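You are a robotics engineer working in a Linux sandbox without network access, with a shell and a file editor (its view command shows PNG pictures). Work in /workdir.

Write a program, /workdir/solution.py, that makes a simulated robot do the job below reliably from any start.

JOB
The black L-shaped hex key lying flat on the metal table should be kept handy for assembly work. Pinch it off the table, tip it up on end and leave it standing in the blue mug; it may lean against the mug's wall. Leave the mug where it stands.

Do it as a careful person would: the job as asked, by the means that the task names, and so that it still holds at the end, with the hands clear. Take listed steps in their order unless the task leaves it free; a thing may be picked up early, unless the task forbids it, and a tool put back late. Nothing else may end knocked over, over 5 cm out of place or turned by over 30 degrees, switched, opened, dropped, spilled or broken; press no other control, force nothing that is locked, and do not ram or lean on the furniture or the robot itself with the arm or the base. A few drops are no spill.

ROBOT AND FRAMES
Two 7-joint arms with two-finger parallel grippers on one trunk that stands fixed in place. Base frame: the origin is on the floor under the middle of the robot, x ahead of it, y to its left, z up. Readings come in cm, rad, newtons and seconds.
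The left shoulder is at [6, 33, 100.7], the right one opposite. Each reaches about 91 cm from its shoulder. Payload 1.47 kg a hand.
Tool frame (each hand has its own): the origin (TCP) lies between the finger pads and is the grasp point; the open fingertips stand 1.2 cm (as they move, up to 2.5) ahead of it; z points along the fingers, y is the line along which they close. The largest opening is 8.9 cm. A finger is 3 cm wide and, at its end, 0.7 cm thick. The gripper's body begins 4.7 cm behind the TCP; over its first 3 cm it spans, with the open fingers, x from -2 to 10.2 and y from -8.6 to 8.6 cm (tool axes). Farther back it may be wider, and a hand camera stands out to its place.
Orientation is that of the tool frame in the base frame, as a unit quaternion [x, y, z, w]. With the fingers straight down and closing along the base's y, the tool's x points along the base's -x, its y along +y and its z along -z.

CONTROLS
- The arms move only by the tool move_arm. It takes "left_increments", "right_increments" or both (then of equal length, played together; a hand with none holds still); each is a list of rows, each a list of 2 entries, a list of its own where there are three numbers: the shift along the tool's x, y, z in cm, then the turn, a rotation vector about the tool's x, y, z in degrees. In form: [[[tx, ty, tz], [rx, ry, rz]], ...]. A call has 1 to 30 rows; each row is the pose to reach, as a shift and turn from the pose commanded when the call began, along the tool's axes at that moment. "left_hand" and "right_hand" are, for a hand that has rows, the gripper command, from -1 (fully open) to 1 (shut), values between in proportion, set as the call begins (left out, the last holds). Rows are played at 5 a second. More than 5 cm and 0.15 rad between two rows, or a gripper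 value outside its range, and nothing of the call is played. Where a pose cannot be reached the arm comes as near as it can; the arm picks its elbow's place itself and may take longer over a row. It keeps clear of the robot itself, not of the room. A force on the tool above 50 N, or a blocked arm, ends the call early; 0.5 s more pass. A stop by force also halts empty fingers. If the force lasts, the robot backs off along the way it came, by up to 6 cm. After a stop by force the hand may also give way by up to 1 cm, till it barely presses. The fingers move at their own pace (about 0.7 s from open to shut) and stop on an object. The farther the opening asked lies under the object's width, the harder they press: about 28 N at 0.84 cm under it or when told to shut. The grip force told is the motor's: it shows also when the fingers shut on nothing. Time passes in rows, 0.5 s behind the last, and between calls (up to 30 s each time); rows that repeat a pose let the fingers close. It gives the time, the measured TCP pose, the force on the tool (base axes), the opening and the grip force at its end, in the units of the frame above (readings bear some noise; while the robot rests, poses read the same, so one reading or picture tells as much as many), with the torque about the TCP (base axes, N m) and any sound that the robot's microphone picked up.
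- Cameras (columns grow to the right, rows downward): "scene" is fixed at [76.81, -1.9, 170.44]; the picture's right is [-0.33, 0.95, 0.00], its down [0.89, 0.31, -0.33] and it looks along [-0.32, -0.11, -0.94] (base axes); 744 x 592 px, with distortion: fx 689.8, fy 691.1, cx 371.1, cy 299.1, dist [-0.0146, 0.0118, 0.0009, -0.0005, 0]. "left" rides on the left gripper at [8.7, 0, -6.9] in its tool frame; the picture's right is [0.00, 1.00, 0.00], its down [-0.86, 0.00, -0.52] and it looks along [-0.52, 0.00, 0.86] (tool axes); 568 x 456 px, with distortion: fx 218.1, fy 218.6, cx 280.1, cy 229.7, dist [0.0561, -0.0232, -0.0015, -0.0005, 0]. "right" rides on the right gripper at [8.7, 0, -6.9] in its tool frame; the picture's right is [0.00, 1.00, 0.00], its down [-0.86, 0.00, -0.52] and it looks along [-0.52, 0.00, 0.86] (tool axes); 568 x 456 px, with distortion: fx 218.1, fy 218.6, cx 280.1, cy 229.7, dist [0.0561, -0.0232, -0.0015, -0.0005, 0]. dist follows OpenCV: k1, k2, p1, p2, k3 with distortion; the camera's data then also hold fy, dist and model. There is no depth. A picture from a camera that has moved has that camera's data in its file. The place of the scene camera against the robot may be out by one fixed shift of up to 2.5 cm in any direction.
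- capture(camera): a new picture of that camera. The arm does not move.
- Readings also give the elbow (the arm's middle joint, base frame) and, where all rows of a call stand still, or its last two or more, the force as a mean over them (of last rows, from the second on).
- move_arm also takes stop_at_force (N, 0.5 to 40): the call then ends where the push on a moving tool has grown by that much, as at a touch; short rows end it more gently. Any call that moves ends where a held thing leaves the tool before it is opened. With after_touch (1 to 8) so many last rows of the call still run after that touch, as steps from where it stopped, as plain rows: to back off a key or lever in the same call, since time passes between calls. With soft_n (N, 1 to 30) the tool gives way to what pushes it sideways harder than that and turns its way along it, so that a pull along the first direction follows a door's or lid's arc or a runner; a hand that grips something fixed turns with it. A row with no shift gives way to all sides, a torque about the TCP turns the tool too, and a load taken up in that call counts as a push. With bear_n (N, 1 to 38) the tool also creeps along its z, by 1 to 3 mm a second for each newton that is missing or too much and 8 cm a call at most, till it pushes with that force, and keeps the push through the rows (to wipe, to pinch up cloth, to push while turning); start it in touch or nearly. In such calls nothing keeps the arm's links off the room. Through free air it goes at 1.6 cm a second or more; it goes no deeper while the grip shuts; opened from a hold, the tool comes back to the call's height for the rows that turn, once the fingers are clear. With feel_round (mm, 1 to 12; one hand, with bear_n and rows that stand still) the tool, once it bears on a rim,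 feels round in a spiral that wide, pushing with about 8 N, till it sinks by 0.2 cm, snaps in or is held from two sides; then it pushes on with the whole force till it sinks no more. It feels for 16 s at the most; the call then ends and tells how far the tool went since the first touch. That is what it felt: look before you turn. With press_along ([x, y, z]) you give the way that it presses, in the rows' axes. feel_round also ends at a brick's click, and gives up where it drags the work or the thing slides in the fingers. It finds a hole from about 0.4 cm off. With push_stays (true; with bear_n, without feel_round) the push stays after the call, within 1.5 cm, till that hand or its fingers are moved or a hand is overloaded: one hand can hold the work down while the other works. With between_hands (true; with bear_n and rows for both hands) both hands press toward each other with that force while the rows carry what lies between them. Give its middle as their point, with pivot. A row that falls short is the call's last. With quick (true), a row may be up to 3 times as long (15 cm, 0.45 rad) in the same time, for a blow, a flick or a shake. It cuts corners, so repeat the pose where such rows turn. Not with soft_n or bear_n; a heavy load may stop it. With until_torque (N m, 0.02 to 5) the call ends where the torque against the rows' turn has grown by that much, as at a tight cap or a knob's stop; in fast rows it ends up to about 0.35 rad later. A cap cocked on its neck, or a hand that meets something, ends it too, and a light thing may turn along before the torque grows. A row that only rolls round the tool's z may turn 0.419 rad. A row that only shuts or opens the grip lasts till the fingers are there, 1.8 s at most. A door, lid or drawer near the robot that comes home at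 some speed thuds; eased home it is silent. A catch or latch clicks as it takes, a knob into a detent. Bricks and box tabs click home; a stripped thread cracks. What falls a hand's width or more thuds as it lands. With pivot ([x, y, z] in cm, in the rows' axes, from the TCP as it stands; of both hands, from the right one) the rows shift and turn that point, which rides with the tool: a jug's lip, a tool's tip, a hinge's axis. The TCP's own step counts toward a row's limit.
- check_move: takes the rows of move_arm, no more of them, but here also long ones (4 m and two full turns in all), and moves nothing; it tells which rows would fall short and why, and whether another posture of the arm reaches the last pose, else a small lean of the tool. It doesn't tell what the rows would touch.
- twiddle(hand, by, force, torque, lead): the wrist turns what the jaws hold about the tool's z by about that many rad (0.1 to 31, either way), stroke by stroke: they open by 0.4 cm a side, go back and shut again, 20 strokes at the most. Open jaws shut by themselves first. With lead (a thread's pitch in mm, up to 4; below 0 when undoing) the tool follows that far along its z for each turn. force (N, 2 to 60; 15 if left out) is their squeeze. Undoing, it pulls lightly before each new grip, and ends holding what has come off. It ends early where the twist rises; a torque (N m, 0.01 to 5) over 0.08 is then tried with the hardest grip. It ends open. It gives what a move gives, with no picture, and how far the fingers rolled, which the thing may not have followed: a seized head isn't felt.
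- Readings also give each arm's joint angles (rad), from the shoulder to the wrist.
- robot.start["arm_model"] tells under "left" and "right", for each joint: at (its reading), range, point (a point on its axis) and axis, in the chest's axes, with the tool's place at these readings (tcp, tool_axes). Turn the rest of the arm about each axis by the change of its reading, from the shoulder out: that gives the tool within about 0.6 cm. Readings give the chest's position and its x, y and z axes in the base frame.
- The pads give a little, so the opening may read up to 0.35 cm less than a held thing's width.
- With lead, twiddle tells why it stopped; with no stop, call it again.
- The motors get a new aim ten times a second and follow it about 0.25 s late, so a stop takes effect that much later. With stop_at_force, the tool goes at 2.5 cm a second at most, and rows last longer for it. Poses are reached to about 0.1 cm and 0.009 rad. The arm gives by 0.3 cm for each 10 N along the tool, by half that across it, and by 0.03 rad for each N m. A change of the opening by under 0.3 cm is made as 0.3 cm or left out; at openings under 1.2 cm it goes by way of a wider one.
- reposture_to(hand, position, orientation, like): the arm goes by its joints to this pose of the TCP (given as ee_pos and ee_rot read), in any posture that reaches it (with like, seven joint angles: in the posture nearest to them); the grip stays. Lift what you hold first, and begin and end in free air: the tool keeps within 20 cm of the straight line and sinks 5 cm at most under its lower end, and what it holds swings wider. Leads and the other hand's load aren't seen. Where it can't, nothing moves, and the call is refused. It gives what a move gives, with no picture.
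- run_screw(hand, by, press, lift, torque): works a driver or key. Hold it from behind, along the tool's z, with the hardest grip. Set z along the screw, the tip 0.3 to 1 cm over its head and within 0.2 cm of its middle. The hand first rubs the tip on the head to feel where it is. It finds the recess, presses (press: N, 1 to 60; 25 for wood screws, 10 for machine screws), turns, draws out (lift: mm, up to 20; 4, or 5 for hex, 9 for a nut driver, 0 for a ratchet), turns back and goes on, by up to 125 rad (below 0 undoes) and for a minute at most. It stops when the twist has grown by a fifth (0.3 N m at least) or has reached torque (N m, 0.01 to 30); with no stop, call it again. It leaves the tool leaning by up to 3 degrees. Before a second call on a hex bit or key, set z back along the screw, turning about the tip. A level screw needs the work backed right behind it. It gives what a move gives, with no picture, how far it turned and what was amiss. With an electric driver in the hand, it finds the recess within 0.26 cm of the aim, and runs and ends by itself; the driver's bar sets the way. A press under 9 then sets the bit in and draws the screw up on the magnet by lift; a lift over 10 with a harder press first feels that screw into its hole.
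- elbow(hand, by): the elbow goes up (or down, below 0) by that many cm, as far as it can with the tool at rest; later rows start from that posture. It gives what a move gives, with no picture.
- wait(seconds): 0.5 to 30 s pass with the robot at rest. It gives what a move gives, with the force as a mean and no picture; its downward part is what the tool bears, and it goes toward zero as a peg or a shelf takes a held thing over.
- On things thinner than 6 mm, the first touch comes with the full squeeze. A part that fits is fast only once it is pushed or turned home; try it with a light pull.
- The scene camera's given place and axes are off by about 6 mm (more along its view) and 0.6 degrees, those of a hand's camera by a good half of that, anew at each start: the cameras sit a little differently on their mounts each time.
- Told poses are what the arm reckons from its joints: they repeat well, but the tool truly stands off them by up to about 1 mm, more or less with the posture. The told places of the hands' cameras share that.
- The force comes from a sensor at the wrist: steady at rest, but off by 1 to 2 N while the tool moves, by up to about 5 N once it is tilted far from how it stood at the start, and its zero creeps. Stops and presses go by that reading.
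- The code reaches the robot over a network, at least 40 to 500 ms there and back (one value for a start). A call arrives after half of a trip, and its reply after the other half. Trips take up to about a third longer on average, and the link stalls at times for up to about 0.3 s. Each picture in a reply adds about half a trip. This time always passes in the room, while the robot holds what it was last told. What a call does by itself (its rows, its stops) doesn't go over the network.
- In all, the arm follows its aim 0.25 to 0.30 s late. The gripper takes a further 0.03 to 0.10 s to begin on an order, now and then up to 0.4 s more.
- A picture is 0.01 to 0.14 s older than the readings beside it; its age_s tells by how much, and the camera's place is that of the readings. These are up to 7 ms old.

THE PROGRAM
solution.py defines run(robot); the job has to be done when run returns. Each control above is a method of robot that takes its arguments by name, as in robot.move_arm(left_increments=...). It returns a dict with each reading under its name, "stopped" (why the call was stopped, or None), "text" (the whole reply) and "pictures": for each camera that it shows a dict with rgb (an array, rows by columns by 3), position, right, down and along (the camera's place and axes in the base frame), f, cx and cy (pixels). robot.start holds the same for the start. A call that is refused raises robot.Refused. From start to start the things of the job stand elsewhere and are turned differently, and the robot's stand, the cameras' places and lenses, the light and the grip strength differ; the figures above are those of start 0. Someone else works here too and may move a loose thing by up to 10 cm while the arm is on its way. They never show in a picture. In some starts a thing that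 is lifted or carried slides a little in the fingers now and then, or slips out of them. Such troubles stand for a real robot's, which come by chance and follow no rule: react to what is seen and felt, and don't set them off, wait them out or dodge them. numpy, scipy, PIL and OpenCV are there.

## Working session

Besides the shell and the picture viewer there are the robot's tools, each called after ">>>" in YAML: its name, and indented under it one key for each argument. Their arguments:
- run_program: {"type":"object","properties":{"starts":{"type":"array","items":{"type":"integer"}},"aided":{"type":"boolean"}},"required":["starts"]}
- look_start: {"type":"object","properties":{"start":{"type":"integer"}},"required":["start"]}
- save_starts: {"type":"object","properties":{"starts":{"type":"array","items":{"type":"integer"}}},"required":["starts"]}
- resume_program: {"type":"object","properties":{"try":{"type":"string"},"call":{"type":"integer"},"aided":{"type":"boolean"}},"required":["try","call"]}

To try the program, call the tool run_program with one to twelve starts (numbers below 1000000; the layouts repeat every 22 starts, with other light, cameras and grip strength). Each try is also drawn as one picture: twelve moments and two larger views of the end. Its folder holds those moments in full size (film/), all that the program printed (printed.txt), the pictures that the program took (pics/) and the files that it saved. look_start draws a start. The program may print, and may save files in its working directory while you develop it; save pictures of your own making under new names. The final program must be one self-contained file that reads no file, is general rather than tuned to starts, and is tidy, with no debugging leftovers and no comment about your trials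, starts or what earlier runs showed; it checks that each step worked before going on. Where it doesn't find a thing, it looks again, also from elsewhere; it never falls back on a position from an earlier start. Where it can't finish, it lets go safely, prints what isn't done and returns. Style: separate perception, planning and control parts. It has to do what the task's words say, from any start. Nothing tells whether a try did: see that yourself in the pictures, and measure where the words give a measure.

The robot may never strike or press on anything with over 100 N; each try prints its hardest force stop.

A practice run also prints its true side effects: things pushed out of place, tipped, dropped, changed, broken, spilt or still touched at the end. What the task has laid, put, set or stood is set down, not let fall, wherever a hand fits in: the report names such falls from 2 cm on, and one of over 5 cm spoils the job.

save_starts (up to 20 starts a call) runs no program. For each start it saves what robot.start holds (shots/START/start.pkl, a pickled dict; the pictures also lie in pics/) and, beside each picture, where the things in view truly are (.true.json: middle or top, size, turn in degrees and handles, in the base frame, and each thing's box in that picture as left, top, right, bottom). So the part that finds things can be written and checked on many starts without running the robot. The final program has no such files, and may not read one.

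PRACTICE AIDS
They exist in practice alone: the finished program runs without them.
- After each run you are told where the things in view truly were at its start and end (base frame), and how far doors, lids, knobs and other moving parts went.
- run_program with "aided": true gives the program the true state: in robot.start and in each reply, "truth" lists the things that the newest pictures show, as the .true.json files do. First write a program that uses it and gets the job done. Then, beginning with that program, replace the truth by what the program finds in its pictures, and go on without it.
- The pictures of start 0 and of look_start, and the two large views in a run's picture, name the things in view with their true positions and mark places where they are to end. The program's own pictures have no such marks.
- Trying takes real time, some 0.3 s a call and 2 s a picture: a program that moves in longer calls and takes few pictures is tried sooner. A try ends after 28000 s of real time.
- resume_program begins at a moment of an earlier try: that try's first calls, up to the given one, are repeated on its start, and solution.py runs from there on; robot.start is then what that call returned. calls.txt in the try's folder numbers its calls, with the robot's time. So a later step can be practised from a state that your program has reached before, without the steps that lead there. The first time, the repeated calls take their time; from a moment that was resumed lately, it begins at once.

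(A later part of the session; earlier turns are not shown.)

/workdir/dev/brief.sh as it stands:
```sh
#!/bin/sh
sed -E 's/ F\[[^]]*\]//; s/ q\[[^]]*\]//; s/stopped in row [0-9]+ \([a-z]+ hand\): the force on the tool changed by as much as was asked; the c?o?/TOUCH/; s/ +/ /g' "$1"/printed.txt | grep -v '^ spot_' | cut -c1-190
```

```bash
cd /workdir; cat dev/p4_control.py dev/p5_job.py
```

```text
# ======================================================================================
# Control
# ======================================================================================

class Setback(Exception):
    """A step did not work; the job goes on from a fresh look at the table."""


class Blocked(Setback):
    """An arm did not get where it was sent."""


class Arm:
    """Moves one arm and its fingers, keeps its latest readings and takes its camera's pictures."""
    ROWS_PER_CALL = 20

    def __init__(self, robot, side):
        self.robot, self.side, self.readings = robot, side, robot.start
        model = robot.start["arm_model"][side]
        chest = np.array(robot.start["chest axes"], float).T
        self.shoulder = np.array(robot.start["chest position"], float) + chest @ model["point"][0]
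        self._first_sense = np.sign(model["axis"][0][2])
        self._last_sense = -np.sign(np.dot(model["axis"][6], model["tool_axes"][2]))
        self.camera_shift = np.zeros(3)
        self.held = None        # the key's frame in the tool frame while the fingers are shut on it

    @property
    def pose(self):
        return Pose(np.array(self.readings[self.side + "_ee_pos"], float),
                    Rotation.from_quat(self.readings[self.side + "_ee_rot"]).as_matrix())

    @property
    def opening(self):
        return self.readings[self.side + "_grip_width"]

    def is_at(self, pose, distance, angle):
        now = self.pose
        return (length(now.place - pose.place) < distance
                and Rotation.from_matrix(now.axes.T @ pose.axes).magnitude() < angle)

    def look(self):
        """A new picture; with the fingers at the pinch opening it also tells where the camera truly sits."""
        picture = self.robot.capture(camera=self.side)["pictures"][self.side]
        if abs(self.opening - PINCH_OPENING) < 0.15:
            shift = measure_camera_shift(picture, self.pose)
            self.camera_shift = self.camera_shift if shift is None else shift
        return hand_view(picture, self.pose, self.camera_shift, self.opening)

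    def _play(self, poses, **options):
        """One call of the robot. Returns whether it ran to its last row."""
        start = self.pose
        rows = [[start.to_tool(pose.place).tolist(),
                 Rotation.from_matrix(start.axes.T @ pose.axes).as_rotvec(degrees=True).tolist()] for pose in poses]
        self.readings = self.robot.move_arm(**{self.side + "_increments": rows}, **options)
        if self.held is not None and not 0.35 < self.opening < 1.0:
            self.held = None
            raise Setback("the key is not in the fingers")
        return not self.readings["stopped"] and self.is_at(poses[-1], 0.9, 0.04)

    def follow(self, poses):
        """Follow a path through free air."""
        for part in np.array_split(np.arange(len(poses)), -(-len(poses) // self.ROWS_PER_CALL)):
            if not self._play([poses[i] for i in part]):
                raise Blocked(f"the {self.side} arm did not get through")

    def move_straight(self, goal, step=1.5):
        self.follow(straight_path(self.pose, goal, step))

    def feel_toward(self, goal, force, step):
        """Go straight toward a pose until the tool meets that force. Returns whether it did."""
        poses = straight_path(self.pose, goal, step)
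        for first in range(0, len(poses), self.ROWS_PER_CALL):
            if not self._play(poses[first:first + self.ROWS_PER_CALL], stop_at_force=force):
                if not self.readings["stopped"]:
                    raise Blocked(f"the {self.side} arm fell short")
                return True
        return False

    def set_opening(self, opening, held=None):
        """Open or shut the fingers; `held` tells how the key is going to sit in them."""
        self.held = held
        self._play([self.pose] * 4, **{self.side + "_hand": 1.0 - 2.0 * opening / FULL_OPENING})

    def take_posture(self, pose):
        """Go to a pose by the joints, in an elbow-up posture with room in every joint. Returns whether it did."""
        outward = azimuth(pose.place - self.shoulder)
        twist = wrap(lean_and_twist(pose.axes)[1] - outward)
        like = [self._first_sense * outward, 0.4, 0.0, 1.5, 0.0, 0.9, self._last_sense * twist]
        try:
            self.readings = self.robot.reposture_to(
                hand=self.side, position=pose.place.tolist(),
                orientation=Rotation.from_matrix(pose.axes).as_quat().tolist(), like=[float(angle) for angle in like])
        except self.robot.Refused:
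            return False
        return self.is_at(pose, 1.5, 0.1)


class Job:
    """The steps of the job; each makes sure that it worked, and raises a Setback if not."""

    def __init__(self, robot):
        self.robot = robot
        self.arms = {side: Arm(robot, side) for side in SIDES}
        self.world = World({side: arm.shoulder for side, arm in self.arms.items()})
        self.scene_shift = np.zeros(3)      # of the scene camera, learnt from the hands' cameras
        self.pinch = None                   # the one in use
        self.released = False               # whether the key was last let go on the mug's floor
        self.failed = []                    # pinches that ended in a setback, once for each time

    def planner(self):
        return Planner(self.world, {pinch for pinch in self.failed if self.failed.count(pinch) >= 3})

    # ---- getting about ---------------------------------------------------------------

    def travel(self, arm, goal):
        arm.follow(route(self.world, arm.side, arm.pose, goal, arm.held))

    def stow(self, arm):
        """Take an empty hand out of the way: by the joints from high up, else along a planned path."""
        rest = rest_pose(arm.shoulder)
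        if arm.is_at(rest, 1.5, 0.1):
            return
        level = self.world.table_height + CLUTTER_HEIGHT + 9.0
        if arm.pose.place[2] < level:
            try:
                return self.travel(arm, rest)
            except Blocked:
                arm.feel_toward(raised(arm.shoulder, arm.pose, level), 10.0, 0.5)
        if not arm.take_posture(rest):
            self.travel(arm, rest)

    @staticmethod
    def lower(arm, pose, margin, force):
        """Lower the hand till it touches something; the last stretch goes gently. Returns its height over `pose`."""
        if not arm.feel_toward(pose.shifted(margin * UP), 4.0, 0.5):
            for _ in range(3):          # an early stop may be noise, so it has to come again
                touched = arm.feel_toward(pose.shifted(-1.0 * UP), force, 0.12)
                if not touched or arm.pose.place[2] - pose.place[2] < 0.7 * margin:
                    break
        return arm.pose.place[2] - pose.place[2]

    # ---- looking ---------------------------------------------------------------------

    def scene_view(self):
        return View(self.robot.capture(camera="scene")["pictures"]["scene"], self.scene_shift)

    def viewpoints(self, scene):
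        """Views of the table, one after the other: the scene camera's, then those of each hand."""
        yield scene
        yield self.scene_view()
        for arm in self.arms.values():
            self.stow(self.arms[SIDES[arm.side == "left"]])
            for pose in search_poses(self.world, arm.side):
                self.travel(arm, pose)
                yield arm.look()
            if self.world.rim is not None and np.sign(self.world.rim[1]) == np.sign(arm.shoulder[1]):
                for pose in poses_over_mug(self.world, arm.side, arm.pose):
                    self.travel(arm, pose)
                    yield arm.look()

    def survey(self):
        """Find the mug and the key and map the table. Returns whether the key already stands in the mug."""
        world, key, rim = self.world, None, None
        for arm in self.arms.values():
            self.stow(arm)
            arm.set_opening(PINCH_OPENING)
        scene = self.scene_view()
        for view in self.viewpoints(scene):
            key, seen = key or find_key(view, world.table_height), find_mug(view, world.table_height)
            rim = rim if seen is None else seen
            if key is None and seen is not None and key_stands_in_mug(view, seen):
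                return True
            if key is not None and rim is not None:
                world.key, world.rim, world.table = key, rim, Tabletop(scene, key, rim)
                self.released = False
                return False
        if self.released and key is None:
            print("The key was let go on the mug's floor and lies nowhere else; the mug's wall must hide it.")
            return True
        raise Setback("the mug is not to be seen" if rim is None else "the key is not to be seen")

    def update_mug(self, view):
        """Take the mug's place from this view if it shows the mug near where it was. Returns whether it did."""
        rim = find_mug(view, self.world.table_height)
        if rim is None or length(rim - self.world.rim) > 15.0:
            return False
        self.world.rim = rim
        return True

    def update_key(self, view):
        """Take the key's place from a hand's view; if it has not moved, that also corrects the scene camera."""
        world, key = self.world, find_key(view, self.world.table_height)
        if key is None:
            raise Setback("the key is no longer where it was seen")
        shift = (key.middle - world.key.middle) * [1, 1, 0]
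        if not self.scene_shift.any() and length(shift) < 4.0 and abs(wrap(key.yaw - world.key.yaw)) < 0.04:
            self.scene_shift = world.table.shift = shift
            world.rim = world.rim + shift
        world.key = key

    # ---- the steps -------------------------------------------------------------------

    def approach(self):
        """Choose a pinch and bring that hand over the key, again until the view from there bears the choice out."""
        self.pinch = None
        for _ in range(5):
            former, self.pinch = self.pinch, self.planner().best_pinch(self.pinch)
            if self.pinch is None:
                raise Setback("neither hand can get at the key and take it to the mug")
            arm = self.arms[self.pinch.side]
            goal = hover_pose(arm.shoulder, self.pinch.pose(self.world.key), back=7.0)
            if former is not None and arm.is_at(goal, 5.0, 0.3):
                return arm
            self.stow(self.arms[SIDES[arm.side == "left"]])
            self.travel(arm, goal)
            view = arm.look()
            self.update_key(view)
            if not self.update_mug(view):
                self.update_mug(self.scene_view())
        raise Setback("the key does not stay in one place")

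    def pinch_key(self, arm):
        """Set the fingertips on the table astride the key, shut them and lift it."""
        world, pinch = self.world, self.pinch
        self.travel(arm, hover_pose(arm.shoulder, pinch.pose(world.key)))
        if arm.feel_toward(pinch.pose(world.key).shifted(2.5 * UP), 4.0, 0.5):
            raise Setback("something is in the way of the hand")
        key = track_key(arm.look(), world.key)
        if key is None:
            raise Setback("the key is not under the fingers")
        world.key, pose = key, pinch.pose(key)
        arm.move_straight(pose.shifted(2.0 * UP), 0.5)
        height = self.lower(arm, pose, 0.7, 2.0)
        if abs(height) > 0.45:
            world.table_height += height
            raise Setback("the fingers did not meet the table where it was expected")
        arm.set_opening(0.0, held=pinch.key_in_hand(key.hand))
        arm.move_straight(arm.pose.shifted(3.0 * UP), 0.6)
        if pinch.at_tip:
            held = measure_held_key(arm.look(), arm.pose, arm.held)
            if held is None:
                raise Setback("the key does not sit in the fingers as it should")
            arm.held = held

    def lay_down(self, arm):
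        """Lay the key on the table where it is easiest to go on from."""
        world = self.world
        for _ in range(3):
            spot = self.planner().best_spot(self.pinch, arm.pose.place)[0] or world.key
            pose = self.pinch.pose(spot)
            self.travel(arm, hover_pose(arm.shoulder, pose))
            former = world.rim
            if (self.update_mug(arm.look()) or self.update_mug(self.scene_view())) and length(world.rim - former) > 3.0:
                continue
            if abs(self.lower(arm, pose, 0.7, 2.5)) < 0.6:
                arm.set_opening(PINCH_OPENING)
                arm.move_straight(hover_pose(arm.shoulder, pose))
                world.key = spot
                return
            world.table.avoid(spot.middle)
        raise Setback("there is no free spot for the key")

    def bring_to_mug(self, arm):
        """Tip the key up and hang it just over the mug's opening, as the hand's camera sees them both."""
        world, height = self.world, 2.5
        for _ in range(6):
            insertion = plan_insertion(world, arm.side, arm.held)
            if insertion is None:
                raise Setback("this hand cannot reach the mug with the key held so")
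            if height == 0.0 and arm.is_at(insertion.gate, 0.5, 0.05):
                return insertion
            if arm.is_at(insertion.gate, 6.0, 0.3):
                height = 0.0
                arm.move_straight(insertion.gate, 0.8)
            else:
                height = 2.5
                self.travel(arm, within_reach(arm.shoulder, insertion.gate.shifted(height * UP), 0.5))
            view = arm.look()
            arm.held = measure_held_key(view, arm.pose, arm.held) or arm.held
            if not self.update_mug(view):
                height = 2.5
                self.travel(arm, poses_over_mug(world, arm.side, arm.pose)[0])
                if not (self.update_mug(arm.look()) or self.update_mug(self.scene_view())):
                    raise Setback("the mug is no longer where it was seen")
        raise Setback("the key could not be lined up with the mug")

    def stand_in_mug(self, arm):
        """Lower the key onto the mug's floor, let go, draw back and see that it stands there."""
        for _ in range(3):
            insertion = self.bring_to_mug(arm)
            if self.lower(arm, insertion.seated, 2.2, 1.5) < 2.2:
                break
            arm.move_straight(insertion.gate, 0.8)
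        else:
            raise Setback("the key does not go down into the mug")
        arm.set_opening(RELEASE_OPENING)
        self.released = True
        arm.move_straight(arm.pose.shifted(3.5 * UP), 0.4)
        for pose in poses_over_mug(self.world, arm.side, arm.pose):
            self.travel(arm, pose)
            view = arm.look()
            if self.update_mug(view) and key_stands_in_mug(view, self.world.rim):
                return
        raise Setback("the key is not to be seen in the mug")

    def attempt(self):
        """One go at the whole job, from whatever state the last one left."""
        for arm in self.arms.values():
            if arm.held is not None:
                self.lay_down(arm)
        if self.survey():
            return
        for _ in range(4):
            arm = self.approach()
            self.pinch_key(arm)
            if self.pinch.at_tip:
                return self.stand_in_mug(arm)
            self.lay_down(arm)
        raise Setback("the key does not get within reach of the mug")

    def clear_hands(self):
        """Leave the key on the table if it is still held, and take both hands away."""
        for arm in self.arms.values():
            try:
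                if arm.held is not None:
                    self.lay_down(arm)
                self.stow(arm)
            except (Setback, self.robot.Refused) as trouble:
                print(f"The {arm.side} hand could not be cleared away: {trouble}.")


def run(robot):
    job = Job(robot)
    for _ in range(ATTEMPTS):
        try:
            job.attempt()
            print("The hex key stands in the mug.")
            break
        except (Setback, robot.Refused) as trouble:
            print(f"Setback: {trouble}.")
            job.failed.append(job.pinch)
    else:
        print("Not done: the hex key does not stand in the mug.")
    job.clear_hands()
```

```bash
cd /workdir; dev/brief.sh runs/007_start11 | head -150
```

```text
 > survey
 5 repo l n0 f -> [ 39. , 55.6,115.7] w8.88 KEY [80.8, 29.1, 85.3] y3.0 t0 z[85.0, 85.6] MUG [84.4, -25.7]
 7 move l n4 f -> [ 39. , 55.6,115.7] w2.44 KEY [80.8, 29.1, 85.3] y3.0 t0 z[85.0, 85.6] MUG [84.4, -25.7]
 10 repo r n0 f -> [ 39. ,-55.7,115.6] w8.88 KEY [80.8, 29.1, 85.3] y3.0 t0 z[85.0, 85.6] MUG [84.4, -25.7]
 12 move r n4 f -> [ 39. ,-55.6,115.7] w2.37 KEY [80.8, 29.1, 85.3] y3.0 t0 z[85.0, 85.6] MUG [84.4, -25.7]
 pic 0 scene KEY [80.8, 29.1, 85.3] y3.0 t0 z[85.0, 85.6] MUG [84.4, -25.7]
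 measure_key key([79.3,29. ,85.3],3,1) 1.0
 measure_mug [ 83.07 -24.75 94.5 ] 0.75
 measure_mug [87.86 51.17 94.5 ] 0.27
 measure_mug [95.25 48.73 94.5 ] 0.23
 > approach
 best_pinch left(5.3,0.0,f0,p35)
 19 move l n19 f -> [ 72.7, 28.7,101.8] w2.44 KEY [80.8, 29.1, 85.3] y3.0 t0 z[85.0, 85.6] MUG [84.4, -25.7]
 pic 1 left KEY [80.8, 29.1, 85.3] y3.0 t0 z[85.0, 85.6] MUG [84.4, -25.7]
 measure_camera_shift [-0.1 0.16 0.28]
 measure_key key([80.6,27.9,85.3],3,1) 1.0
 measure_mug [85.54 35.79 94.5 ] 0.05
 measure_mug [91.24 44.27 94.5 ] 0.13
 measure_mug [82.95 35.84 94.5 ] 0.05
 pic 2 scene KEY [80.8, 29.1, 85.3] y3.0 t0 z[85.0, 85.6] MUG [84.4, -25.7]
 measure_mug [ 84.44 -25.91 94.5 ] 0.75
 measure_mug [96.62 47.63 94.5 ] 0.23
 measure_mug [89.18 50.02 94.5 ] 0.29
 best_pinch left(5.3,0.0,f0,p35)
 > pinch_key
 25 move l n4 f -> [ 81.1, 27.9,101.9] w2.44 KEY [80.8, 29.1, 85.3] y3.0 t0 z[85.0, 85.6] MUG [84.4, -25.7]
 29 move l n20 f4.0 -> [81.1,27.9,92. ] w2.44 KEY [80.8, 29.1, 85.3] y3.0 t0 z[85.0, 85.6] MUG [84.4, -25.7]
 31 move l n3 f4.0 -> [81.1,28. ,90.5] w2.44 KEY [80.8, 29.1, 85.3] y3.0 t0 z[85.0, 85.6] MUG [84.4, -25.7]
 pic 3 left KEY [80.8, 29.1, 85.3] y3.0 t0 z[85.0, 85.6] MUG [84.4, -25.7]
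 measure_camera_shift [-0.15 0.24 0.24]
 measure_key key([80.7,27.7,85.3],3,1) 0.99
 track_key key([80.7,27.7,85.3],3,1)
 33 move l n2 f -> [81.3,27.7,90. ] w2.44 KEY [80.8, 29.1, 85.3] y3.0 t0 z[85.0, 85.6] MUG [84.4, -25.7]
 34 move l n3 f4.0 -> [81.2,27.8,88.6] w2.44 KEY [80.8, 29.1, 85.3] y3.0 t0 z[85.0, 85.6] MUG [84.4, -25.7]
 37 move l n14 f2.0 -> [81.2,27.7,87.9] w2.44 TOUCH KEY [80.8, 29.1, 85.3] y3.0 t0 z[85.0, 85.6] MUG [84.4, -25.7]
 lower -0.06
 39 move l n4 f -> [81.2,27.7,87.9] w0.71 KEY [80.8, 29.1, 85.3] y3.0 t0 z[85.0, 85.6] MUG [84.4, -25.7]
 41 move l n6 f -> [81.2,27.6,90.9] w0.71 KEY [80.8, 29.0, 88.3] y3.0 t0 z[88.0, 88.6] MUG [84.4, -25.7]
 > lay_down
 47 move l n14 f -> [ 78. , 15.2,101.9] w0.71 KEY [77.1, 16.3, 99.3] y30.0 t1 z[99.0, 99.6] MUG [84.4, -25.7]
 pic 4 left KEY [77.1, 16.3, 99.3] y30.0 t1 z[99.0, 99.6] MUG [84.4, -25.7]
 measure_mug [84.82 31.55 94.5 ] 0.07
 measure_mug [87.45 31.46 94.5 ] 0.07
 pic 5 scene KEY [77.1, 16.3, 99.3] y30.0 t0 z[99.0, 99.6] MUG [84.4, -25.7]
 measure_mug [ 84.44 -25.91 94.5 ] 0.77
 measure_mug [96.61 47.59 94.5 ] 0.22
 measure_mug [89.14 50. 94.5 ] 0.31
 53 move l n20 f4.0 -> [78. ,15.3,92.2] w0.71 KEY [77.0, 16.3, 89.6] y30.0 t1 z[89.2, 89.9] MUG [84.4, -25.7]
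 55 move l n7 f4.0 -> [77.9,15.3,88.6] w0.71 KEY [76.9, 16.3, 86.0] y30.0 t1 z[85.7, 86.3] MUG [84.4, -25.7]
 58 move l n14 f2.5 -> [77.9,15.2,87.9] w0.71 TOUCH KEY [76.9, 16.3, 85.3] y30.0 t0 z[85.0, 85.6] MUG [84.4, -25.7]
 lower -0.06
 60 move l n4 f -> [77.9,15.2,87.9] w2.39 KEY [76.9, 16.3, 85.3] y30.0 t0 z[85.0, 85.6] MUG [84.4, -25.7]
 62 move l n10 f -> [ 78. , 15.2,102. ] w2.39 KEY [76.9, 16.3, 85.3] y30.0 t0 z[85.0, 85.6] MUG [84.4, -25.7]
 > approach
 best_pinch right(1.6,0.0,f0,p45)
 67 move l n13 f -> [ 57.2, 36.8,109.2] w2.39 KEY [76.9, 16.3, 85.3] y30.0 t0 z[85.0, 85.6] MUG [84.4, -25.7]
 70 move l n12 f -> [ 39.1, 55.6,115.8] w2.39 KEY [76.9, 16.3, 85.3] y30.0 t0 z[85.0, 85.6] MUG [84.4, -25.7]
 75 move r n16 f -> [ 54.4,-21.3,108.3] w2.37 KEY [76.9, 16.3, 85.3] y30.0 t0 z[85.0, 85.6] MUG [84.4, -25.7]
 78 move r n15 f -> [ 68.4, 9.5,102. ] w2.37 KEY [76.9, 16.3, 85.3] y30.0 t0 z[85.0, 85.6] MUG [84.4, -25.7]
 pic 6 right KEY [76.9, 16.3, 85.3] y30.0 t0 z[85.0, 85.6] MUG [84.4, -25.7]
 measure_camera_shift [ 0.18 0.09 -0.31]
 measure_key key([77.4,14.9,85.3],29,1) 1.0
 measure_mug [83.82 29.71 94.5 ] 0.09
 measure_mug [81.06 29.77 94.5 ] 0.08
 pic 7 scene KEY [76.9, 16.3, 85.3] y30.0 t0 z[85.0, 85.6] MUG [84.4, -25.7]
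 measure_mug [ 84.45 -25.91 94.5 ] 0.77
 measure_mug [96.62 47.63 94.5 ] 0.21
 measure_mug [89.35 50. 94.5 ] 0.3
 best_pinch right(1.6,0.0,f0,p45)
 > pinch_key
 83 move r n3 f -> [ 74.2, 13.1,101.9] w2.37 KEY [76.9, 16.3, 85.3] y30.0 t0 z[85.0, 85.6] MUG [84.4, -25.7]
 88 move r n20 f4.0 -> [74.2,13.1,92.3] w2.37 KEY [76.9, 16.3, 85.3] y30.0 t0 z[85.0, 85.6] MUG [84.4, -25.7]
 90 move r n4 f4.0 -> [74.3,13.1,90.4] w2.37 KEY [76.9, 16.3, 85.3] y30.0 t0 z[85.0, 85.6] MUG [84.4, -25.7]
 pic 8 right KEY [76.9, 16.3, 85.3] y30.0 t0 z[85.0, 85.6] MUG [84.4, -25.7]
 measure_camera_shift [ 0.24 0.14 -0.29]
 measure_key key([77.5,14.9,85.3],29,1) 0.99
 track_key key([77.5,14.9,85.3],29,1)
 92 move r n1 f -> [74.2,13.1,89.8] w2.37 KEY [76.9, 16.3, 85.3] y30.0 t0 z[85.0, 85.6] MUG [84.4, -25.7]
 93 move r n3 f4.0 -> [74.3,13.1,88.6] w2.37 KEY [76.9, 16.3, 85.3] y30.0 t0 z[85.0, 85.6] MUG [84.4, -25.7]
 96 move r n15 f2.0 -> [74.2,13.1,87.7] w2.37 TOUCHKEY [76.9, 16.3, 85.3] y30.0 t0 z[85.0, 85.6] MUG [84.4, -25.7]
 lower -0.22
 98 move r n4 f -> [74.2,13.1,87.7] w0.71 KEY [76.9, 16.3, 85.3] y30.0 t0 z[85.0, 85.6] MUG [84.4, -25.7]
 100 move r n6 f -> [74.2,13.1,90.8] w0.71 KEY [76.9, 16.3, 88.4] y30.0 t0 z[88.1, 88.7] MUG [84.4, -25.7]
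 pic 9 right KEY [76.9, 16.3, 88.4] y30.0 t0 z[88.1, 88.7] MUG [84.4, -25.7]
 measure_held_key pose([-2.43 0.03 1.21] x[0.7 0. 0.71] y[ 0.03 -1. -0.03])
 > stand_in_mug
 > bring_to_mug
 106 move r n20 f -> [ 77.4, -0.8,103.3] w0.00 stopped in row 20 (right hand): the held thing left the tool; the commanded pose is now th KEY [72.3, -5.9, 85.5] y-56.0 t163 z[84.2, 86.7] MUG
Setback: the key is not in the fingers.
 > survey
 108 move l n4 f -> [ 39.1, 55.6,115.8] w2.39 KEY [71.9, -6.0, 85.3] y-60.0 t180 z[85.0, 85.6] MUG [84.4, -25.7]
 111 move r n15 f -> [ 57.2,-29.7,109.8] w0.00 KEY [71.9, -6.0, 85.3] y-60.0 t180 z[85.0, 85.6] MUG [84.4, -25.7]
 115 move r n14 f -> [ 38.8,-55.5,115.8] w0.00 KEY [71.9, -6.0, 85.3] y-60.0 t180 z[85.0, 85.6] MUG [84.4, -25.7]
 117 move r n4 f -> [ 38.9,-55.5,115.8] w2.39 KEY [71.9, -6.0, 85.3] y-60.0 t180 z[85.0, 85.6] MUG [84.4, -25.7]
 pic 10 scene KEY [71.9, -6.0, 85.3] y-60.0 t180 z[85.0, 85.6] MUG [84.4, -25.7]
 measure_key key([73. ,-5.2,85.3],-60,-1) 1.0
 measure_mug [ 84.44 -25.92 94.5 ] 0.77
 measure_mug [96.62 47.51 94.5 ] 0.22
 measure_mug [89.25 50.02 94.5 ] 0.28
 > approach
 best_pinch left(5.3,0.0,f0,p35)
 123 move l n14 f -> [ 55.4, 26.4,108.5] w2.39 KEY [71.9, -6.0, 85.3] y-60.0 t180 z[85.0, 85.6] MUG [84.4, -25.7]
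 126 move l n13 f -> [ 69.9, 0.5,102.1] w2.39 KEY [71.9, -6.0, 85.3] y-60.0 t180 z[85.0, 85.6] MUG [84.4, -25.7]
 pic 11 left KEY [71.9, -6.0, 85.3] y-60.0 t180 z[85.0, 85.6] MUG [84.4, -25.7]
 measure_camera_shift [-0.04 0.15 0.17]
 measure_key key([73.1,-4.9,85.3],-60,-1) 1.0
 pic 12 scene KEY [71.9, -6.0, 85.3] y-60.0 t180 z[85.0, 85.6] MUG [84.4, -25.7]
 measure_mug [ 84.44 -25.92 94.5 ] 0.75
 measure_mug [96.61 47.55 94.5 ] 0.21
 measure_mug [89.11 50.01 94.5 ] 0.29
 best_pinch left(5.3,0.0,f0,p35)
 > pinch_key
 131 move l n3 f -> [ 73.3, -5.4,102. ] w2.39 KEY [71.9, -6.0, 85.3] y-60.0 t180 z[85.0, 85.6] MUG [84.4, -25.7]
 136 move l n20 f4.0 -> [73.4,-5.4,92.4] w2.39 KEY [71.9, -6.0, 85.3] y-60.0 t180 z[85.0, 85.6] MUG [84.4, -25.7]
 137 move l n4 f4.0 -> [73.3,-5.4,90.5] w2.39 KEY [71.9, -6.0, 85.3] y-60.0 t180 z[85.0, 85.6] MUG [84.4, -25.7]
 pic 13 left KEY [71.9, -6.0, 85.3] y-60.0 t180 z[85.0, 85.6] MUG [84.4, -25.7]
 measure_camera_shift [-0.07 0.17 0.16]
 measure_key key([73. ,-5. ,85.3],-60,-1) 1.0
 track_key key([73. ,-5. ,85.3],-60,-1)
 140 move l n2 f -> [73.3,-5.4,89.9] w2.39 KEY [71.9, -6.0, 85.3] y-60.0 t180 z[85.0, 85.6] MUG [84.4, -25.7]
 142 move l n3 f4.0 -> [73.3,-5.5,88.8] w2.39 KEY [71.9, -6.0, 85.3] y-60.0 t180 z[85.0, 85.6] MUG [84.4, -25.7]
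 145 move l n16 f2.0 -> [73.3,-5.5,87.9] w2.39 TOUCH KEY [71.9, -6.0, 85.3] y-60.0 t180 z[85.0, 85.6] MUG [84.4, -25.7]
 lower -0.06
 147 move l n4 f -> [73.3,-5.5,87.9] w0.71 KEY [71.9, -5.9, 85.3] y-61.0 t180 z[85.0, 85.6] MUG [84.4, -25.7]
 149 move l n6 f -> [73.3,-5.5,90.9] w0.71 KEY [71.9, -5.9, 88.3] y-61.0 t180 z[88.0, 88.6] MUG [84.4, -25.7]
 > lay_down
 154 move l n15 f -> [ 78. , -2.8,102.1] w0.71 KEY [77.0, -3.9, 99.3] y-30.0 t175 z[98.8, 99.7] MUG [84.4, -25.7]
 pic 14 left KEY [77.0, -3.8, 99.2] y-30.0 t175 z[98.8, 99.7] MUG [84.4, -25.7]
 measure_mug [ 84.39 -25.39 94.5 ] 0.88
 measure_mug [ 76.96 -21.26 94.5 ] 0.06
 measure_mug [ 77.03 -18.96 94.5 ] 0.1
 160 move l n20 f4.0 -> [78. ,-2.8,92. ] w0.71 KEY [77.0, -3.9, 89.2] y-30.0 t175 z[88.8, 89.7] MUG [84.4, -25.7]
 162 move l n7 f4.0 -> [77.9,-2.7,88.7] w0.71 KEY [76.9, -3.8, 86.0] y-30.0 t175 z[85.5, 86.4] MUG [84.4, -25.7]
 164 move l n15 f2.5 -> [78. ,-2.7,88.1] w0.71 TOUCH KEY [77.0, -3.8, 85.3] y-30.0 t174 z[84.7, 86.0] MUG [84.4, -25.7]
 lower 0.14
 166 move l n4 f -> [78. ,-2.7,88.1] w2.39 KEY [77.0, -3.8, 85.3] y-30.0 t180 z[85.0, 85.6] MUG [84.4, -25.7]
 169 move l n10 f -> [ 77.8, -2.6,101.9] w2.39 KEY [77.0, -3.8, 85.3] y-30.0 t180 z[85.0, 85.6] MUG [84.4, -25.7]
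 > approach
 best_pinch right(1.6,0.0,f0,p45)
 174 move l n15 f -> [ 58.5, 26.4,108.7] w2.39 KEY [77.0, -3.8, 85.3] y-30.0 t180 z[85.0, 85.6] MUG [84.4, -25.7]
 178 move l n15 f -> [ 39. , 55.6,116. ] w2.39 KEY [77.0, -3.8, 85.3] y-30.0 t180 z[85.0, 85.6] MUG [84.4, -25.7]
 181 move r n14 f -> [ 53.6,-26.2,108.9] w2.39 KEY [77.0, -3.8, 85.3] y-30.0 t180 z[85.0, 85.6] MUG [84.4, -25.7]
 185 move r n14 f -> [ 68.1, 2.8,101.8] w2.39 KEY [77.0, -3.8, 85.3] y-30.0 t180 z[85.0, 85.6] MUG [84.4, -25.7]
 pic 15 right KEY [77.0, -3.8, 85.3] y-30.0 t180 z[85.0, 85.6] MUG [84.4, -25.7]
 measure_camera_shift [ 0.17 0.24 -0.18]
 measure_key key([77.4,-2.6,85.3],-30,-1) 1.0
 measure_mug [ 84.13 -25.55 94.5 ] 0.75
 measure_mug [ 74.24 -20.19 94.5 ] 0.08
 measure_mug [ 85.33 -14.34 94.5 ] 0.14
 best_pinch right(1.6,0.0,f0,p45)
```

```bash
cd /workdir; dev/brief.sh runs/007_start9 | head -110; ls runs/007_start9 runs/007_start9/film
```

```text
 > survey
 3 repo l n0 f -> [ 39. , 55.6,115.7] w8.88 KEY [59.8, 16.0, 85.3] y-144.0 t0 z[85.0, 85.6] MUG [63.4, -16.5]
 5 move l n4 f -> [ 39. , 55.6,115.7] w2.37 KEY [59.8, 16.0, 85.3] y-144.0 t0 z[85.0, 85.6] MUG [63.4, -16.5]
 8 repo r n0 f -> [ 38.9,-55.6,115.7] w8.88 KEY [59.8, 16.0, 85.3] y-144.0 t0 z[85.0, 85.6] MUG [63.4, -16.5]
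 10 move r n4 f -> [ 39. ,-55.6,115.7] w2.37 KEY [59.8, 16.0, 85.3] y-144.0 t0 z[85.0, 85.6] MUG [63.4, -16.5]
 pic 0 scene KEY [59.8, 16.0, 85.3] y-144.0 t0 z[85.0, 85.6] MUG [63.4, -16.5]
 measure_key key([60.2,16.1,85.3],-144,1) 1.0
 measure_mug [ 64.65 -17.72 94.5 ] 0.76
 > approach
 best_pinch left(1.1,0.0,f0,p30)
 15 move l n17 f -> [ 50.5, 38.8,108.5] w2.37 KEY [59.8, 16.0, 85.3] y-144.0 t0 z[85.0, 85.6] MUG [63.4, -16.5]
 19 move l n16 f -> [ 61. , 23.4,102.1] w2.37 KEY [59.8, 16.0, 85.3] y-144.0 t0 z[85.0, 85.6] MUG [63.4, -16.5]
 pic 1 left KEY [59.8, 16.0, 85.3] y-144.0 t0 z[85.0, 85.6] MUG [63.4, -16.5]
 measure_camera_shift [ 0.1 -0.05 0.45]
 measure_key key([59.2,17.3,85.3],-144,1) 0.92
 pic 2 scene KEY [59.8, 16.0, 85.3] y-144.0 t0 z[85.0, 85.6] MUG [63.4, -16.5]
 measure_mug [ 63.65 -16.52 94.5 ] 0.76
 best_pinch left(1.1,0.0,f0,p30)
 > pinch_key
 22 move l n2 f -> [ 60.7, 19.7,102. ] w2.37 KEY [59.8, 16.0, 85.3] y-144.0 t0 z[85.0, 85.6] MUG [63.4, -16.5]
 26 move l n20 f4.0 -> [61.7,19.3,92.4] w2.37 KEY [65.6, 16.6, 85.3] y-150.0 t0 z[85.0, 85.6] MUG [63.4, -16.5]
 28 move l n4 f4.0 -> [62. ,19.3,90.5] w2.37 KEY [67.0, 16.8, 85.3] y-150.0 t0 z[85.0, 85.6] MUG [63.4, -16.5]
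 pic 3 left KEY [67.0, 16.8, 85.3] y-150.0 t0 z[85.0, 85.6] MUG [63.4, -16.5]
 measure_camera_shift [ 0.14 -0.06 0.49]
 measure_key key([58.3,18.3,85.3],-148,1) 0.07
 track_key None
Setback: the key is not under the fingers.
 > survey
 33 move l n19 f -> [ 53.2, 33.1,105. ] w2.37 KEY [67.0, 16.8, 85.3] y-150.0 t0 z[85.0, 85.6] MUG [63.4, -16.5]
 38 move l n19 f -> [ 39. , 55.5,115.8] w2.37 KEY [67.0, 16.8, 85.3] y-150.0 t0 z[85.0, 85.6] MUG [63.4, -16.5]
 39 move l n4 f -> [ 39. , 55.5,115.8] w2.37 KEY [67.0, 16.8, 85.3] y-150.0 t0 z[85.0, 85.6] MUG [63.4, -16.5]
 41 move r n4 f -> [ 39. ,-55.6,115.7] w2.37 KEY [67.0, 16.8, 85.3] y-150.0 t0 z[85.0, 85.6] MUG [63.4, -16.5]
 pic 4 scene KEY [67.0, 16.8, 85.3] y-150.0 t0 z[85.0, 85.6] MUG [63.4, -16.5]
 measure_key key([66.5,18.2,85.3],-150,1) 0.96
 measure_mug [ 63.65 -16.52 94.5 ] 0.76
 > approach
 best_pinch left(6.3,0.0,f180,p35)
 46 move l n11 f -> [ 49.8, 33.2,108.3] w2.37 KEY [67.0, 16.8, 85.3] y-150.0 t0 z[85.0, 85.6] MUG [63.4, -16.5]
 49 move l n10 f -> [ 58.9, 13.8,102. ] w2.37 KEY [67.0, 16.8, 85.3] y-150.0 t0 z[85.0, 85.6] MUG [63.4, -16.5]
 pic 5 left KEY [67.0, 16.8, 85.3] y-150.0 t0 z[85.0, 85.6] MUG [63.4, -16.5]
 measure_camera_shift [ 0.06 -0.32 0.43]
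 measure_key key([66.4,18.3,85.3],-150,1) 1.0
 pic 6 scene KEY [67.0, 16.8, 85.3] y-150.0 t0 z[85.0, 85.6] MUG [63.4, -16.5]
 measure_mug [ 63.65 -16.52 94.5 ] 0.77
 best_pinch left(6.3,0.0,f180,p35)
 > pinch_key
 54 move l n3 f -> [ 64.8, 17.1,101.9] w2.37 KEY [67.0, 16.8, 85.3] y-150.0 t0 z[85.0, 85.6] MUG [63.4, -16.5]
 58 move l n20 f4.0 -> [64.8,17.4,92. ] w2.37 KEY [67.0, 16.8, 85.3] y-150.0 t0 z[85.0, 85.6] MUG [63.4, -16.5]
 60 move l n3 f4.0 -> [64.8,17.4,90.5] w2.37 KEY [67.0, 16.8, 85.3] y-150.0 t0 z[85.0, 85.6] MUG [63.4, -16.5]
 pic 7 left KEY [67.0, 16.8, 85.3] y-150.0 t0 z[85.0, 85.6] MUG [63.4, -16.5]
 measure_camera_shift [ 0.02 -0.26 0.47]
 measure_key key([66.4,18.3,85.3],-150,1) 0.96
 track_key key([66.4,18.3,85.3],-150,1)
 61 move l n1 f -> [64.8,17.3,90. ] w2.37 KEY [67.0, 16.8, 85.3] y-150.0 t0 z[85.0, 85.6] MUG [63.4, -16.5]
 63 move l n3 f4.0 -> [64.8,17.3,88.7] w2.37 KEY [67.0, 16.8, 85.3] y-150.0 t0 z[85.0, 85.6] MUG [63.4, -16.5]
 65 move l n15 f2.0 -> [64.8,17.3,87.9] w2.37 TOUCH KEY [67.0, 16.8, 85.3] y-150.0 t0 z[85.0, 85.6] MUG [63.4, -16.5]
 lower -0.07
 67 move l n4 f -> [64.8,17.3,87.9] w0.76 KEY [67.0, 16.9, 85.3] y-150.0 t0 z[85.0, 85.6] MUG [63.4, -16.5]
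 68 move l n6 f -> [64.8,17.4,90.2] w0.00 stopped in row 5 (left hand): the held thing left the tool; the commanded pose is now the KEY [67.4, 16.3, 85.3] y-151.0 t0 z[85.0, 85.6] MUG [63.4,
Setback: the key is not in the fingers.
 > survey
 72 move l n14 f -> [ 56.6, 29.4,105.2] w0.00 KEY [67.4, 16.3, 85.3] y-151.0 t0 z[85.0, 85.6] MUG [63.4, -16.5]
 75 move l n13 f -> [ 39. , 55.6,115.8] w0.00 KEY [67.4, 16.3, 85.3] y-151.0 t0 z[85.0, 85.6] MUG [63.4, -16.5]
 77 move l n4 f -> [ 39. , 55.6,115.8] w2.39 KEY [67.4, 16.3, 85.3] y-151.0 t0 z[85.0, 85.6] MUG [63.4, -16.5]
 78 move r n4 f -> [ 39. ,-55.6,115.7] w2.37 KEY [67.4, 16.3, 85.3] y-151.0 t0 z[85.0, 85.6] MUG [63.4, -16.5]
 pic 8 scene KEY [67.4, 16.3, 85.3] y-151.0 t0 z[85.0, 85.6] MUG [63.4, -16.5]
 measure_key key([66.9,17.7,85.3],-151,1) 1.0
 measure_mug [ 63.65 -16.52 94.5 ] 0.76
 > approach
 best_pinch left(6.3,0.0,f180,p35)
 84 move l n11 f -> [ 49.8, 32.9,108.3] w2.39 KEY [67.4, 16.3, 85.3] y-151.0 t0 z[85.0, 85.6] MUG [63.4, -16.5]
 87 move l n10 f -> [ 59.1, 13.4,102. ] w2.39 KEY [67.4, 16.3, 85.3] y-151.0 t0 z[85.0, 85.6] MUG [63.4, -16.5]
 pic 9 left KEY [67.4, 16.3, 85.3] y-151.0 t0 z[85.0, 85.6] MUG [63.4, -16.5]
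 measure_camera_shift [-0.04 -0.25 0.5 ]
 measure_key key([66.7,17.7,85.3],-151,1) 1.0
 pic 10 scene KEY [67.4, 16.3, 85.3] y-151.0 t0 z[85.0, 85.6] MUG [63.4, -16.5]
 measure_mug [ 63.65 -16.52 94.5 ] 0.77
 best_pinch left(6.3,0.0,f180,p35)
 > pinch_key
 91 move l n3 f -> [ 65. , 16.7,101.9] w2.39 KEY [67.4, 16.3, 85.3] y-151.0 t0 z[85.0, 85.6] MUG [63.4, -16.5]
 96 move l n20 f4.0 -> [65. ,16.8,92. ] w2.39 KEY [67.4, 16.3, 85.3] y-151.0 t0 z[85.0, 85.6] MUG [63.4, -16.5]
 97 move l n3 f4.0 -> [65.1,16.8,90.5] w2.39 KEY [67.4, 16.3, 85.3] y-151.0 t0 z[85.0, 85.6] MUG [63.4, -16.5]
 pic 11 left KEY [67.4, 16.3, 85.3] y-151.0 t0 z[85.0, 85.6] MUG [63.4, -16.5]
 measure_camera_shift [-0.01 -0.22 0.47]
 measure_key key([66.8,17.7,85.3],-151,1) 0.97
 track_key key([66.8,17.7,85.3],-151,1)
 99 move l n2 f -> [65.1,16.7,90. ] w2.39 KEY [67.4, 16.3, 85.3] y-151.0 t0 z[85.0, 85.6] MUG [63.4, -16.5]
 101 move l n3 f4.0 -> [65.1,16.7,88.6] w2.39 KEY [67.4, 16.3, 85.3] y-151.0 t0 z[85.0, 85.6] MUG [63.4, -16.5]
 103 move l n14 f2.0 -> [65.1,16.7,88. ] w2.39 TOUCH KEY [67.4, 16.3, 85.3] y-151.0 t0 z[85.0, 85.6] MUG [63.4, -16.5]
 lower -0.02
 105 move l n4 f -> [65.1,16.7,88. ] w0.76 KEY [67.4, 16.3, 85.3] y-151.0 t0 z[85.0, 85.6] MUG [63.4, -16.5]
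 107 move l n6 f -> [65.1,16.7,91. ] w0.76 KEY [67.4, 16.3, 88.3] y-151.0 t0 z[88.0, 88.6] MUG [63.4, -16.5]
 > lay_down
 112 move l n16 f -> [ 65.2, 17.4,101.1] w0.76 KEY [66.7, 16.4, 98.1] y-169.0 t10 z[97.0, 99.3] MUG [63.4, -16.5]
 115 move l n16 f -> [ 65.4, 20.4,101.7] w0.76 KEY [64.2, 18.8, 98.7] y112.0 t18 z[96.9, 100.6] MUG [63.4, -16.5]
 119 move l n15 f -> [ 65.5, 21.8,102. ] w0.76 KEY [63.6, 20.4, 99.4] y75.0 t1 z[99.0, 99.7] MUG [63.4, -16.5]
 pic 12 left KEY [63.6, 20.4, 99.4] y75.0 t1 z[99.0, 99.7] MUG [63.4, -16.5]
 pic 13 scene KEY [63.6, 20.4, 99.4] y75.0 t1 z[99.0, 99.7] MUG [63.4, -16.5]
 measure_mug [ 63.65 -16.52 94.5 ] 0.76
 124 move l n20 f4.0 -> [65.5,21.8,92.1] w0.76 KEY [63.6, 20.4, 89.4] y75.0 t0 z[89.1, 89.7] MUG [63.4, -16.5]
 126 move l n7 f4.0 -> [65.5,21.9,88.7] w0.76 KEY [63.6, 20.5, 86.0] y75.0 t0 z[85.7, 86.3] MUG [63.4, -16.5]
 129 move l n15 f2.5 -> [65.5,21.9,88. ] w0.76 TOUCH KEY [63.7, 20.5, 85.3] y74.0 t0 z[85.0, 85.6] MUG [63.4, -16.5]
 lower 0.01
 130 move l n4 f -> [65.5,21.9,88. ] w2.39 KEY [63.7, 20.5, 85.3] y74.0 t0 z[85.0, 85.6] MUG [63.4, -16.5]
 133 move l n10 f -> [ 65.5, 21.9,102. ] w2.39 KEY [63.7, 20.5, 85.3] y74.0 t0 z[85.0, 85.6] MUG [63.4, -16.5]
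 > approach
 best_pinch left(1.6,0.0,f0,p45)
 138 move l n18 f -> [ 64.7, 18.8,102. ] w2.39 KEY [63.7, 20.5, 85.3] y74.0 t0 z[85.0, 85.6] MUG [63.4, -16.5]
 142 move l n18 f -> [ 63. , 12.8,101.9] w2.39 KEY [63.7, 20.5, 85.3] y74.0 t0 z[85.0, 85.6] MUG [63.4, -16.5]
 147 move l n18 f -> [ 62.2, 9.6,101.9] w2.39 KEY [63.7, 20.5, 85.3] y74.0 t0 z[85.0, 85.6] MUG [63.4, -16.5]
runs/007_start9:
calls.txt
film
film.png
log.pkl
pics
printed.txt
solution.py

runs/007_start9/film:
00_0s.png
01_15s.png
02_39s.png
03_50s.png
04_72s.png
05_84s.png
06_107s.png
07_126s.png
08_148s.png
09_176s.png
10_208s.png
11_235s.png
```

```bash
cd /workdir; dev/brief.sh runs/007_start11 | tail -n +150 | grep -v 'measure_mug\|camera_shift\| pic ' | cut -c1-175 | sed 's/ MUG .*//' | grep -A3 -B6 'left the tool\|stand_in_mug' | head -90; grep -h 'left the tool' runs/007_start*/calls.txt | head
```

```text
 198 move r n3 f4.0 -> [74.2,-0.7,88.6] w2.39 KEY [77.0, -3.8, 85.3] y-30.0 t180 z[85.0, 85.6]
 201 move r n15 f2.0 -> [74.2,-0.7,87.7] w2.39 TOUCHKEY [77.0, -3.8, 85.3] y-30.0 t180 z[85.0, 85.6]
 lower -0.21
 203 move r n4 f -> [74.2,-0.7,87.7] w0.71 KEY [76.9, -3.9, 85.3] y-30.0 t180 z[85.0, 85.6]
 205 move r n6 f -> [74.2,-0.7,90.7] w0.71 KEY [76.9, -3.9, 88.3] y-30.0 t180 z[88.0, 88.6]
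 measure_held_key pose([-2.39 0.07 1.22] x[ 0.69 -0.01 0.72] y[ 0.02 1. -0.01])
 > stand_in_mug
 > bring_to_mug
 208 move r n20 f -> [ 74.5, -1.4,100.9] w0.00 stopped in row 9 (right hand): the held thing left the tool; the commanded pose is now the KEY [79.2, -0.2, 85.3] y-49.0 t0 z[85
Setback: the key is not in the fingers.
 > survey
 210 move l n4 f -> [ 39.1, 55.6,116. ] w2.39 KEY [79.2, -0.2, 85.3] y-49.0 t0 z[85.0, 85.6]
--
 track_key key([77.5,-0.1,85.3],-15,1)
 298 move r n1 f -> [73.9, 0.9,90. ] w2.39 KEY [78.0, 1.3, 85.3] y-15.0 t0 z[85.0, 85.6]
 300 move r n3 f4.0 -> [73.9, 0.9,88.5] w2.39 KEY [78.0, 1.3, 85.3] y-15.0 t0 z[85.0, 85.6]
 302 move r n14 f2.0 -> [73.9, 0.9,88. ] w2.39 TOUCH KEY [78.0, 1.3, 85.3] y-15.0 t0 z[85.0, 85.6]
 lower 0.05
 304 move r n4 f -> [73.9, 0.9,87.9] w0.71 KEY [78.1, 1.3, 85.3] y-15.0 t0 z[85.0, 85.6]
 306 move r n6 f -> [73.9, 0.9,91. ] w0.00 stopped in row 6 (right hand): the held thing left the tool; the commanded pose is now the KEY [78.0, 1.4, 85.3] y-14.0 t0 z[85.0, 8
Setback: the key is not in the fingers.
 > survey
 309 move l n4 f -> [ 39. , 55.8,115.7] w2.39 KEY [78.0, 1.4, 85.3] y-14.0 t0 z[85.0, 85.6]
--
 345 move r n3 f4.0 -> [74.6, 0.8,88.6] w2.39 KEY [78.0, 1.4, 85.3] y-14.0 t0 z[85.0, 85.6]
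 347 move r n15 f2.0 -> [74.6, 0.8,88. ] w2.39 TOUCH KEY [78.0, 1.4, 85.3] y-14.0 t0 z[85.0, 85.6]
 lower 0.03
 349 move r n4 f -> [74.6, 0.8,88. ] w0.71 KEY [78.1, 1.4, 85.3] y-15.0 t0 z[85.0, 85.6]
 351 move r n6 f -> [74.6, 0.8,90.9] w0.71 KEY [78.1, 1.4, 88.3] y-15.0 t0 z[88.0, 88.6]
 measure_held_key pose([-2.88 -0.03 0.98] x[0.76 0.01 0.65] y[ 0.03 -1. -0.02])
 > stand_in_mug
 > bring_to_mug
 356 move r n15 f -> [ 75.9, -2.7,101.9] w0.71 KEY [78.8, -1.7, 98.8] y5.0 t16 z[97.8, 99.8]
 360 move r n15 f -> [ 80.4,-17.2,105.2] w0.71 KEY [81.6, -17.5, 101.0] y72.0 t67 z[96.3, 105.6]
```

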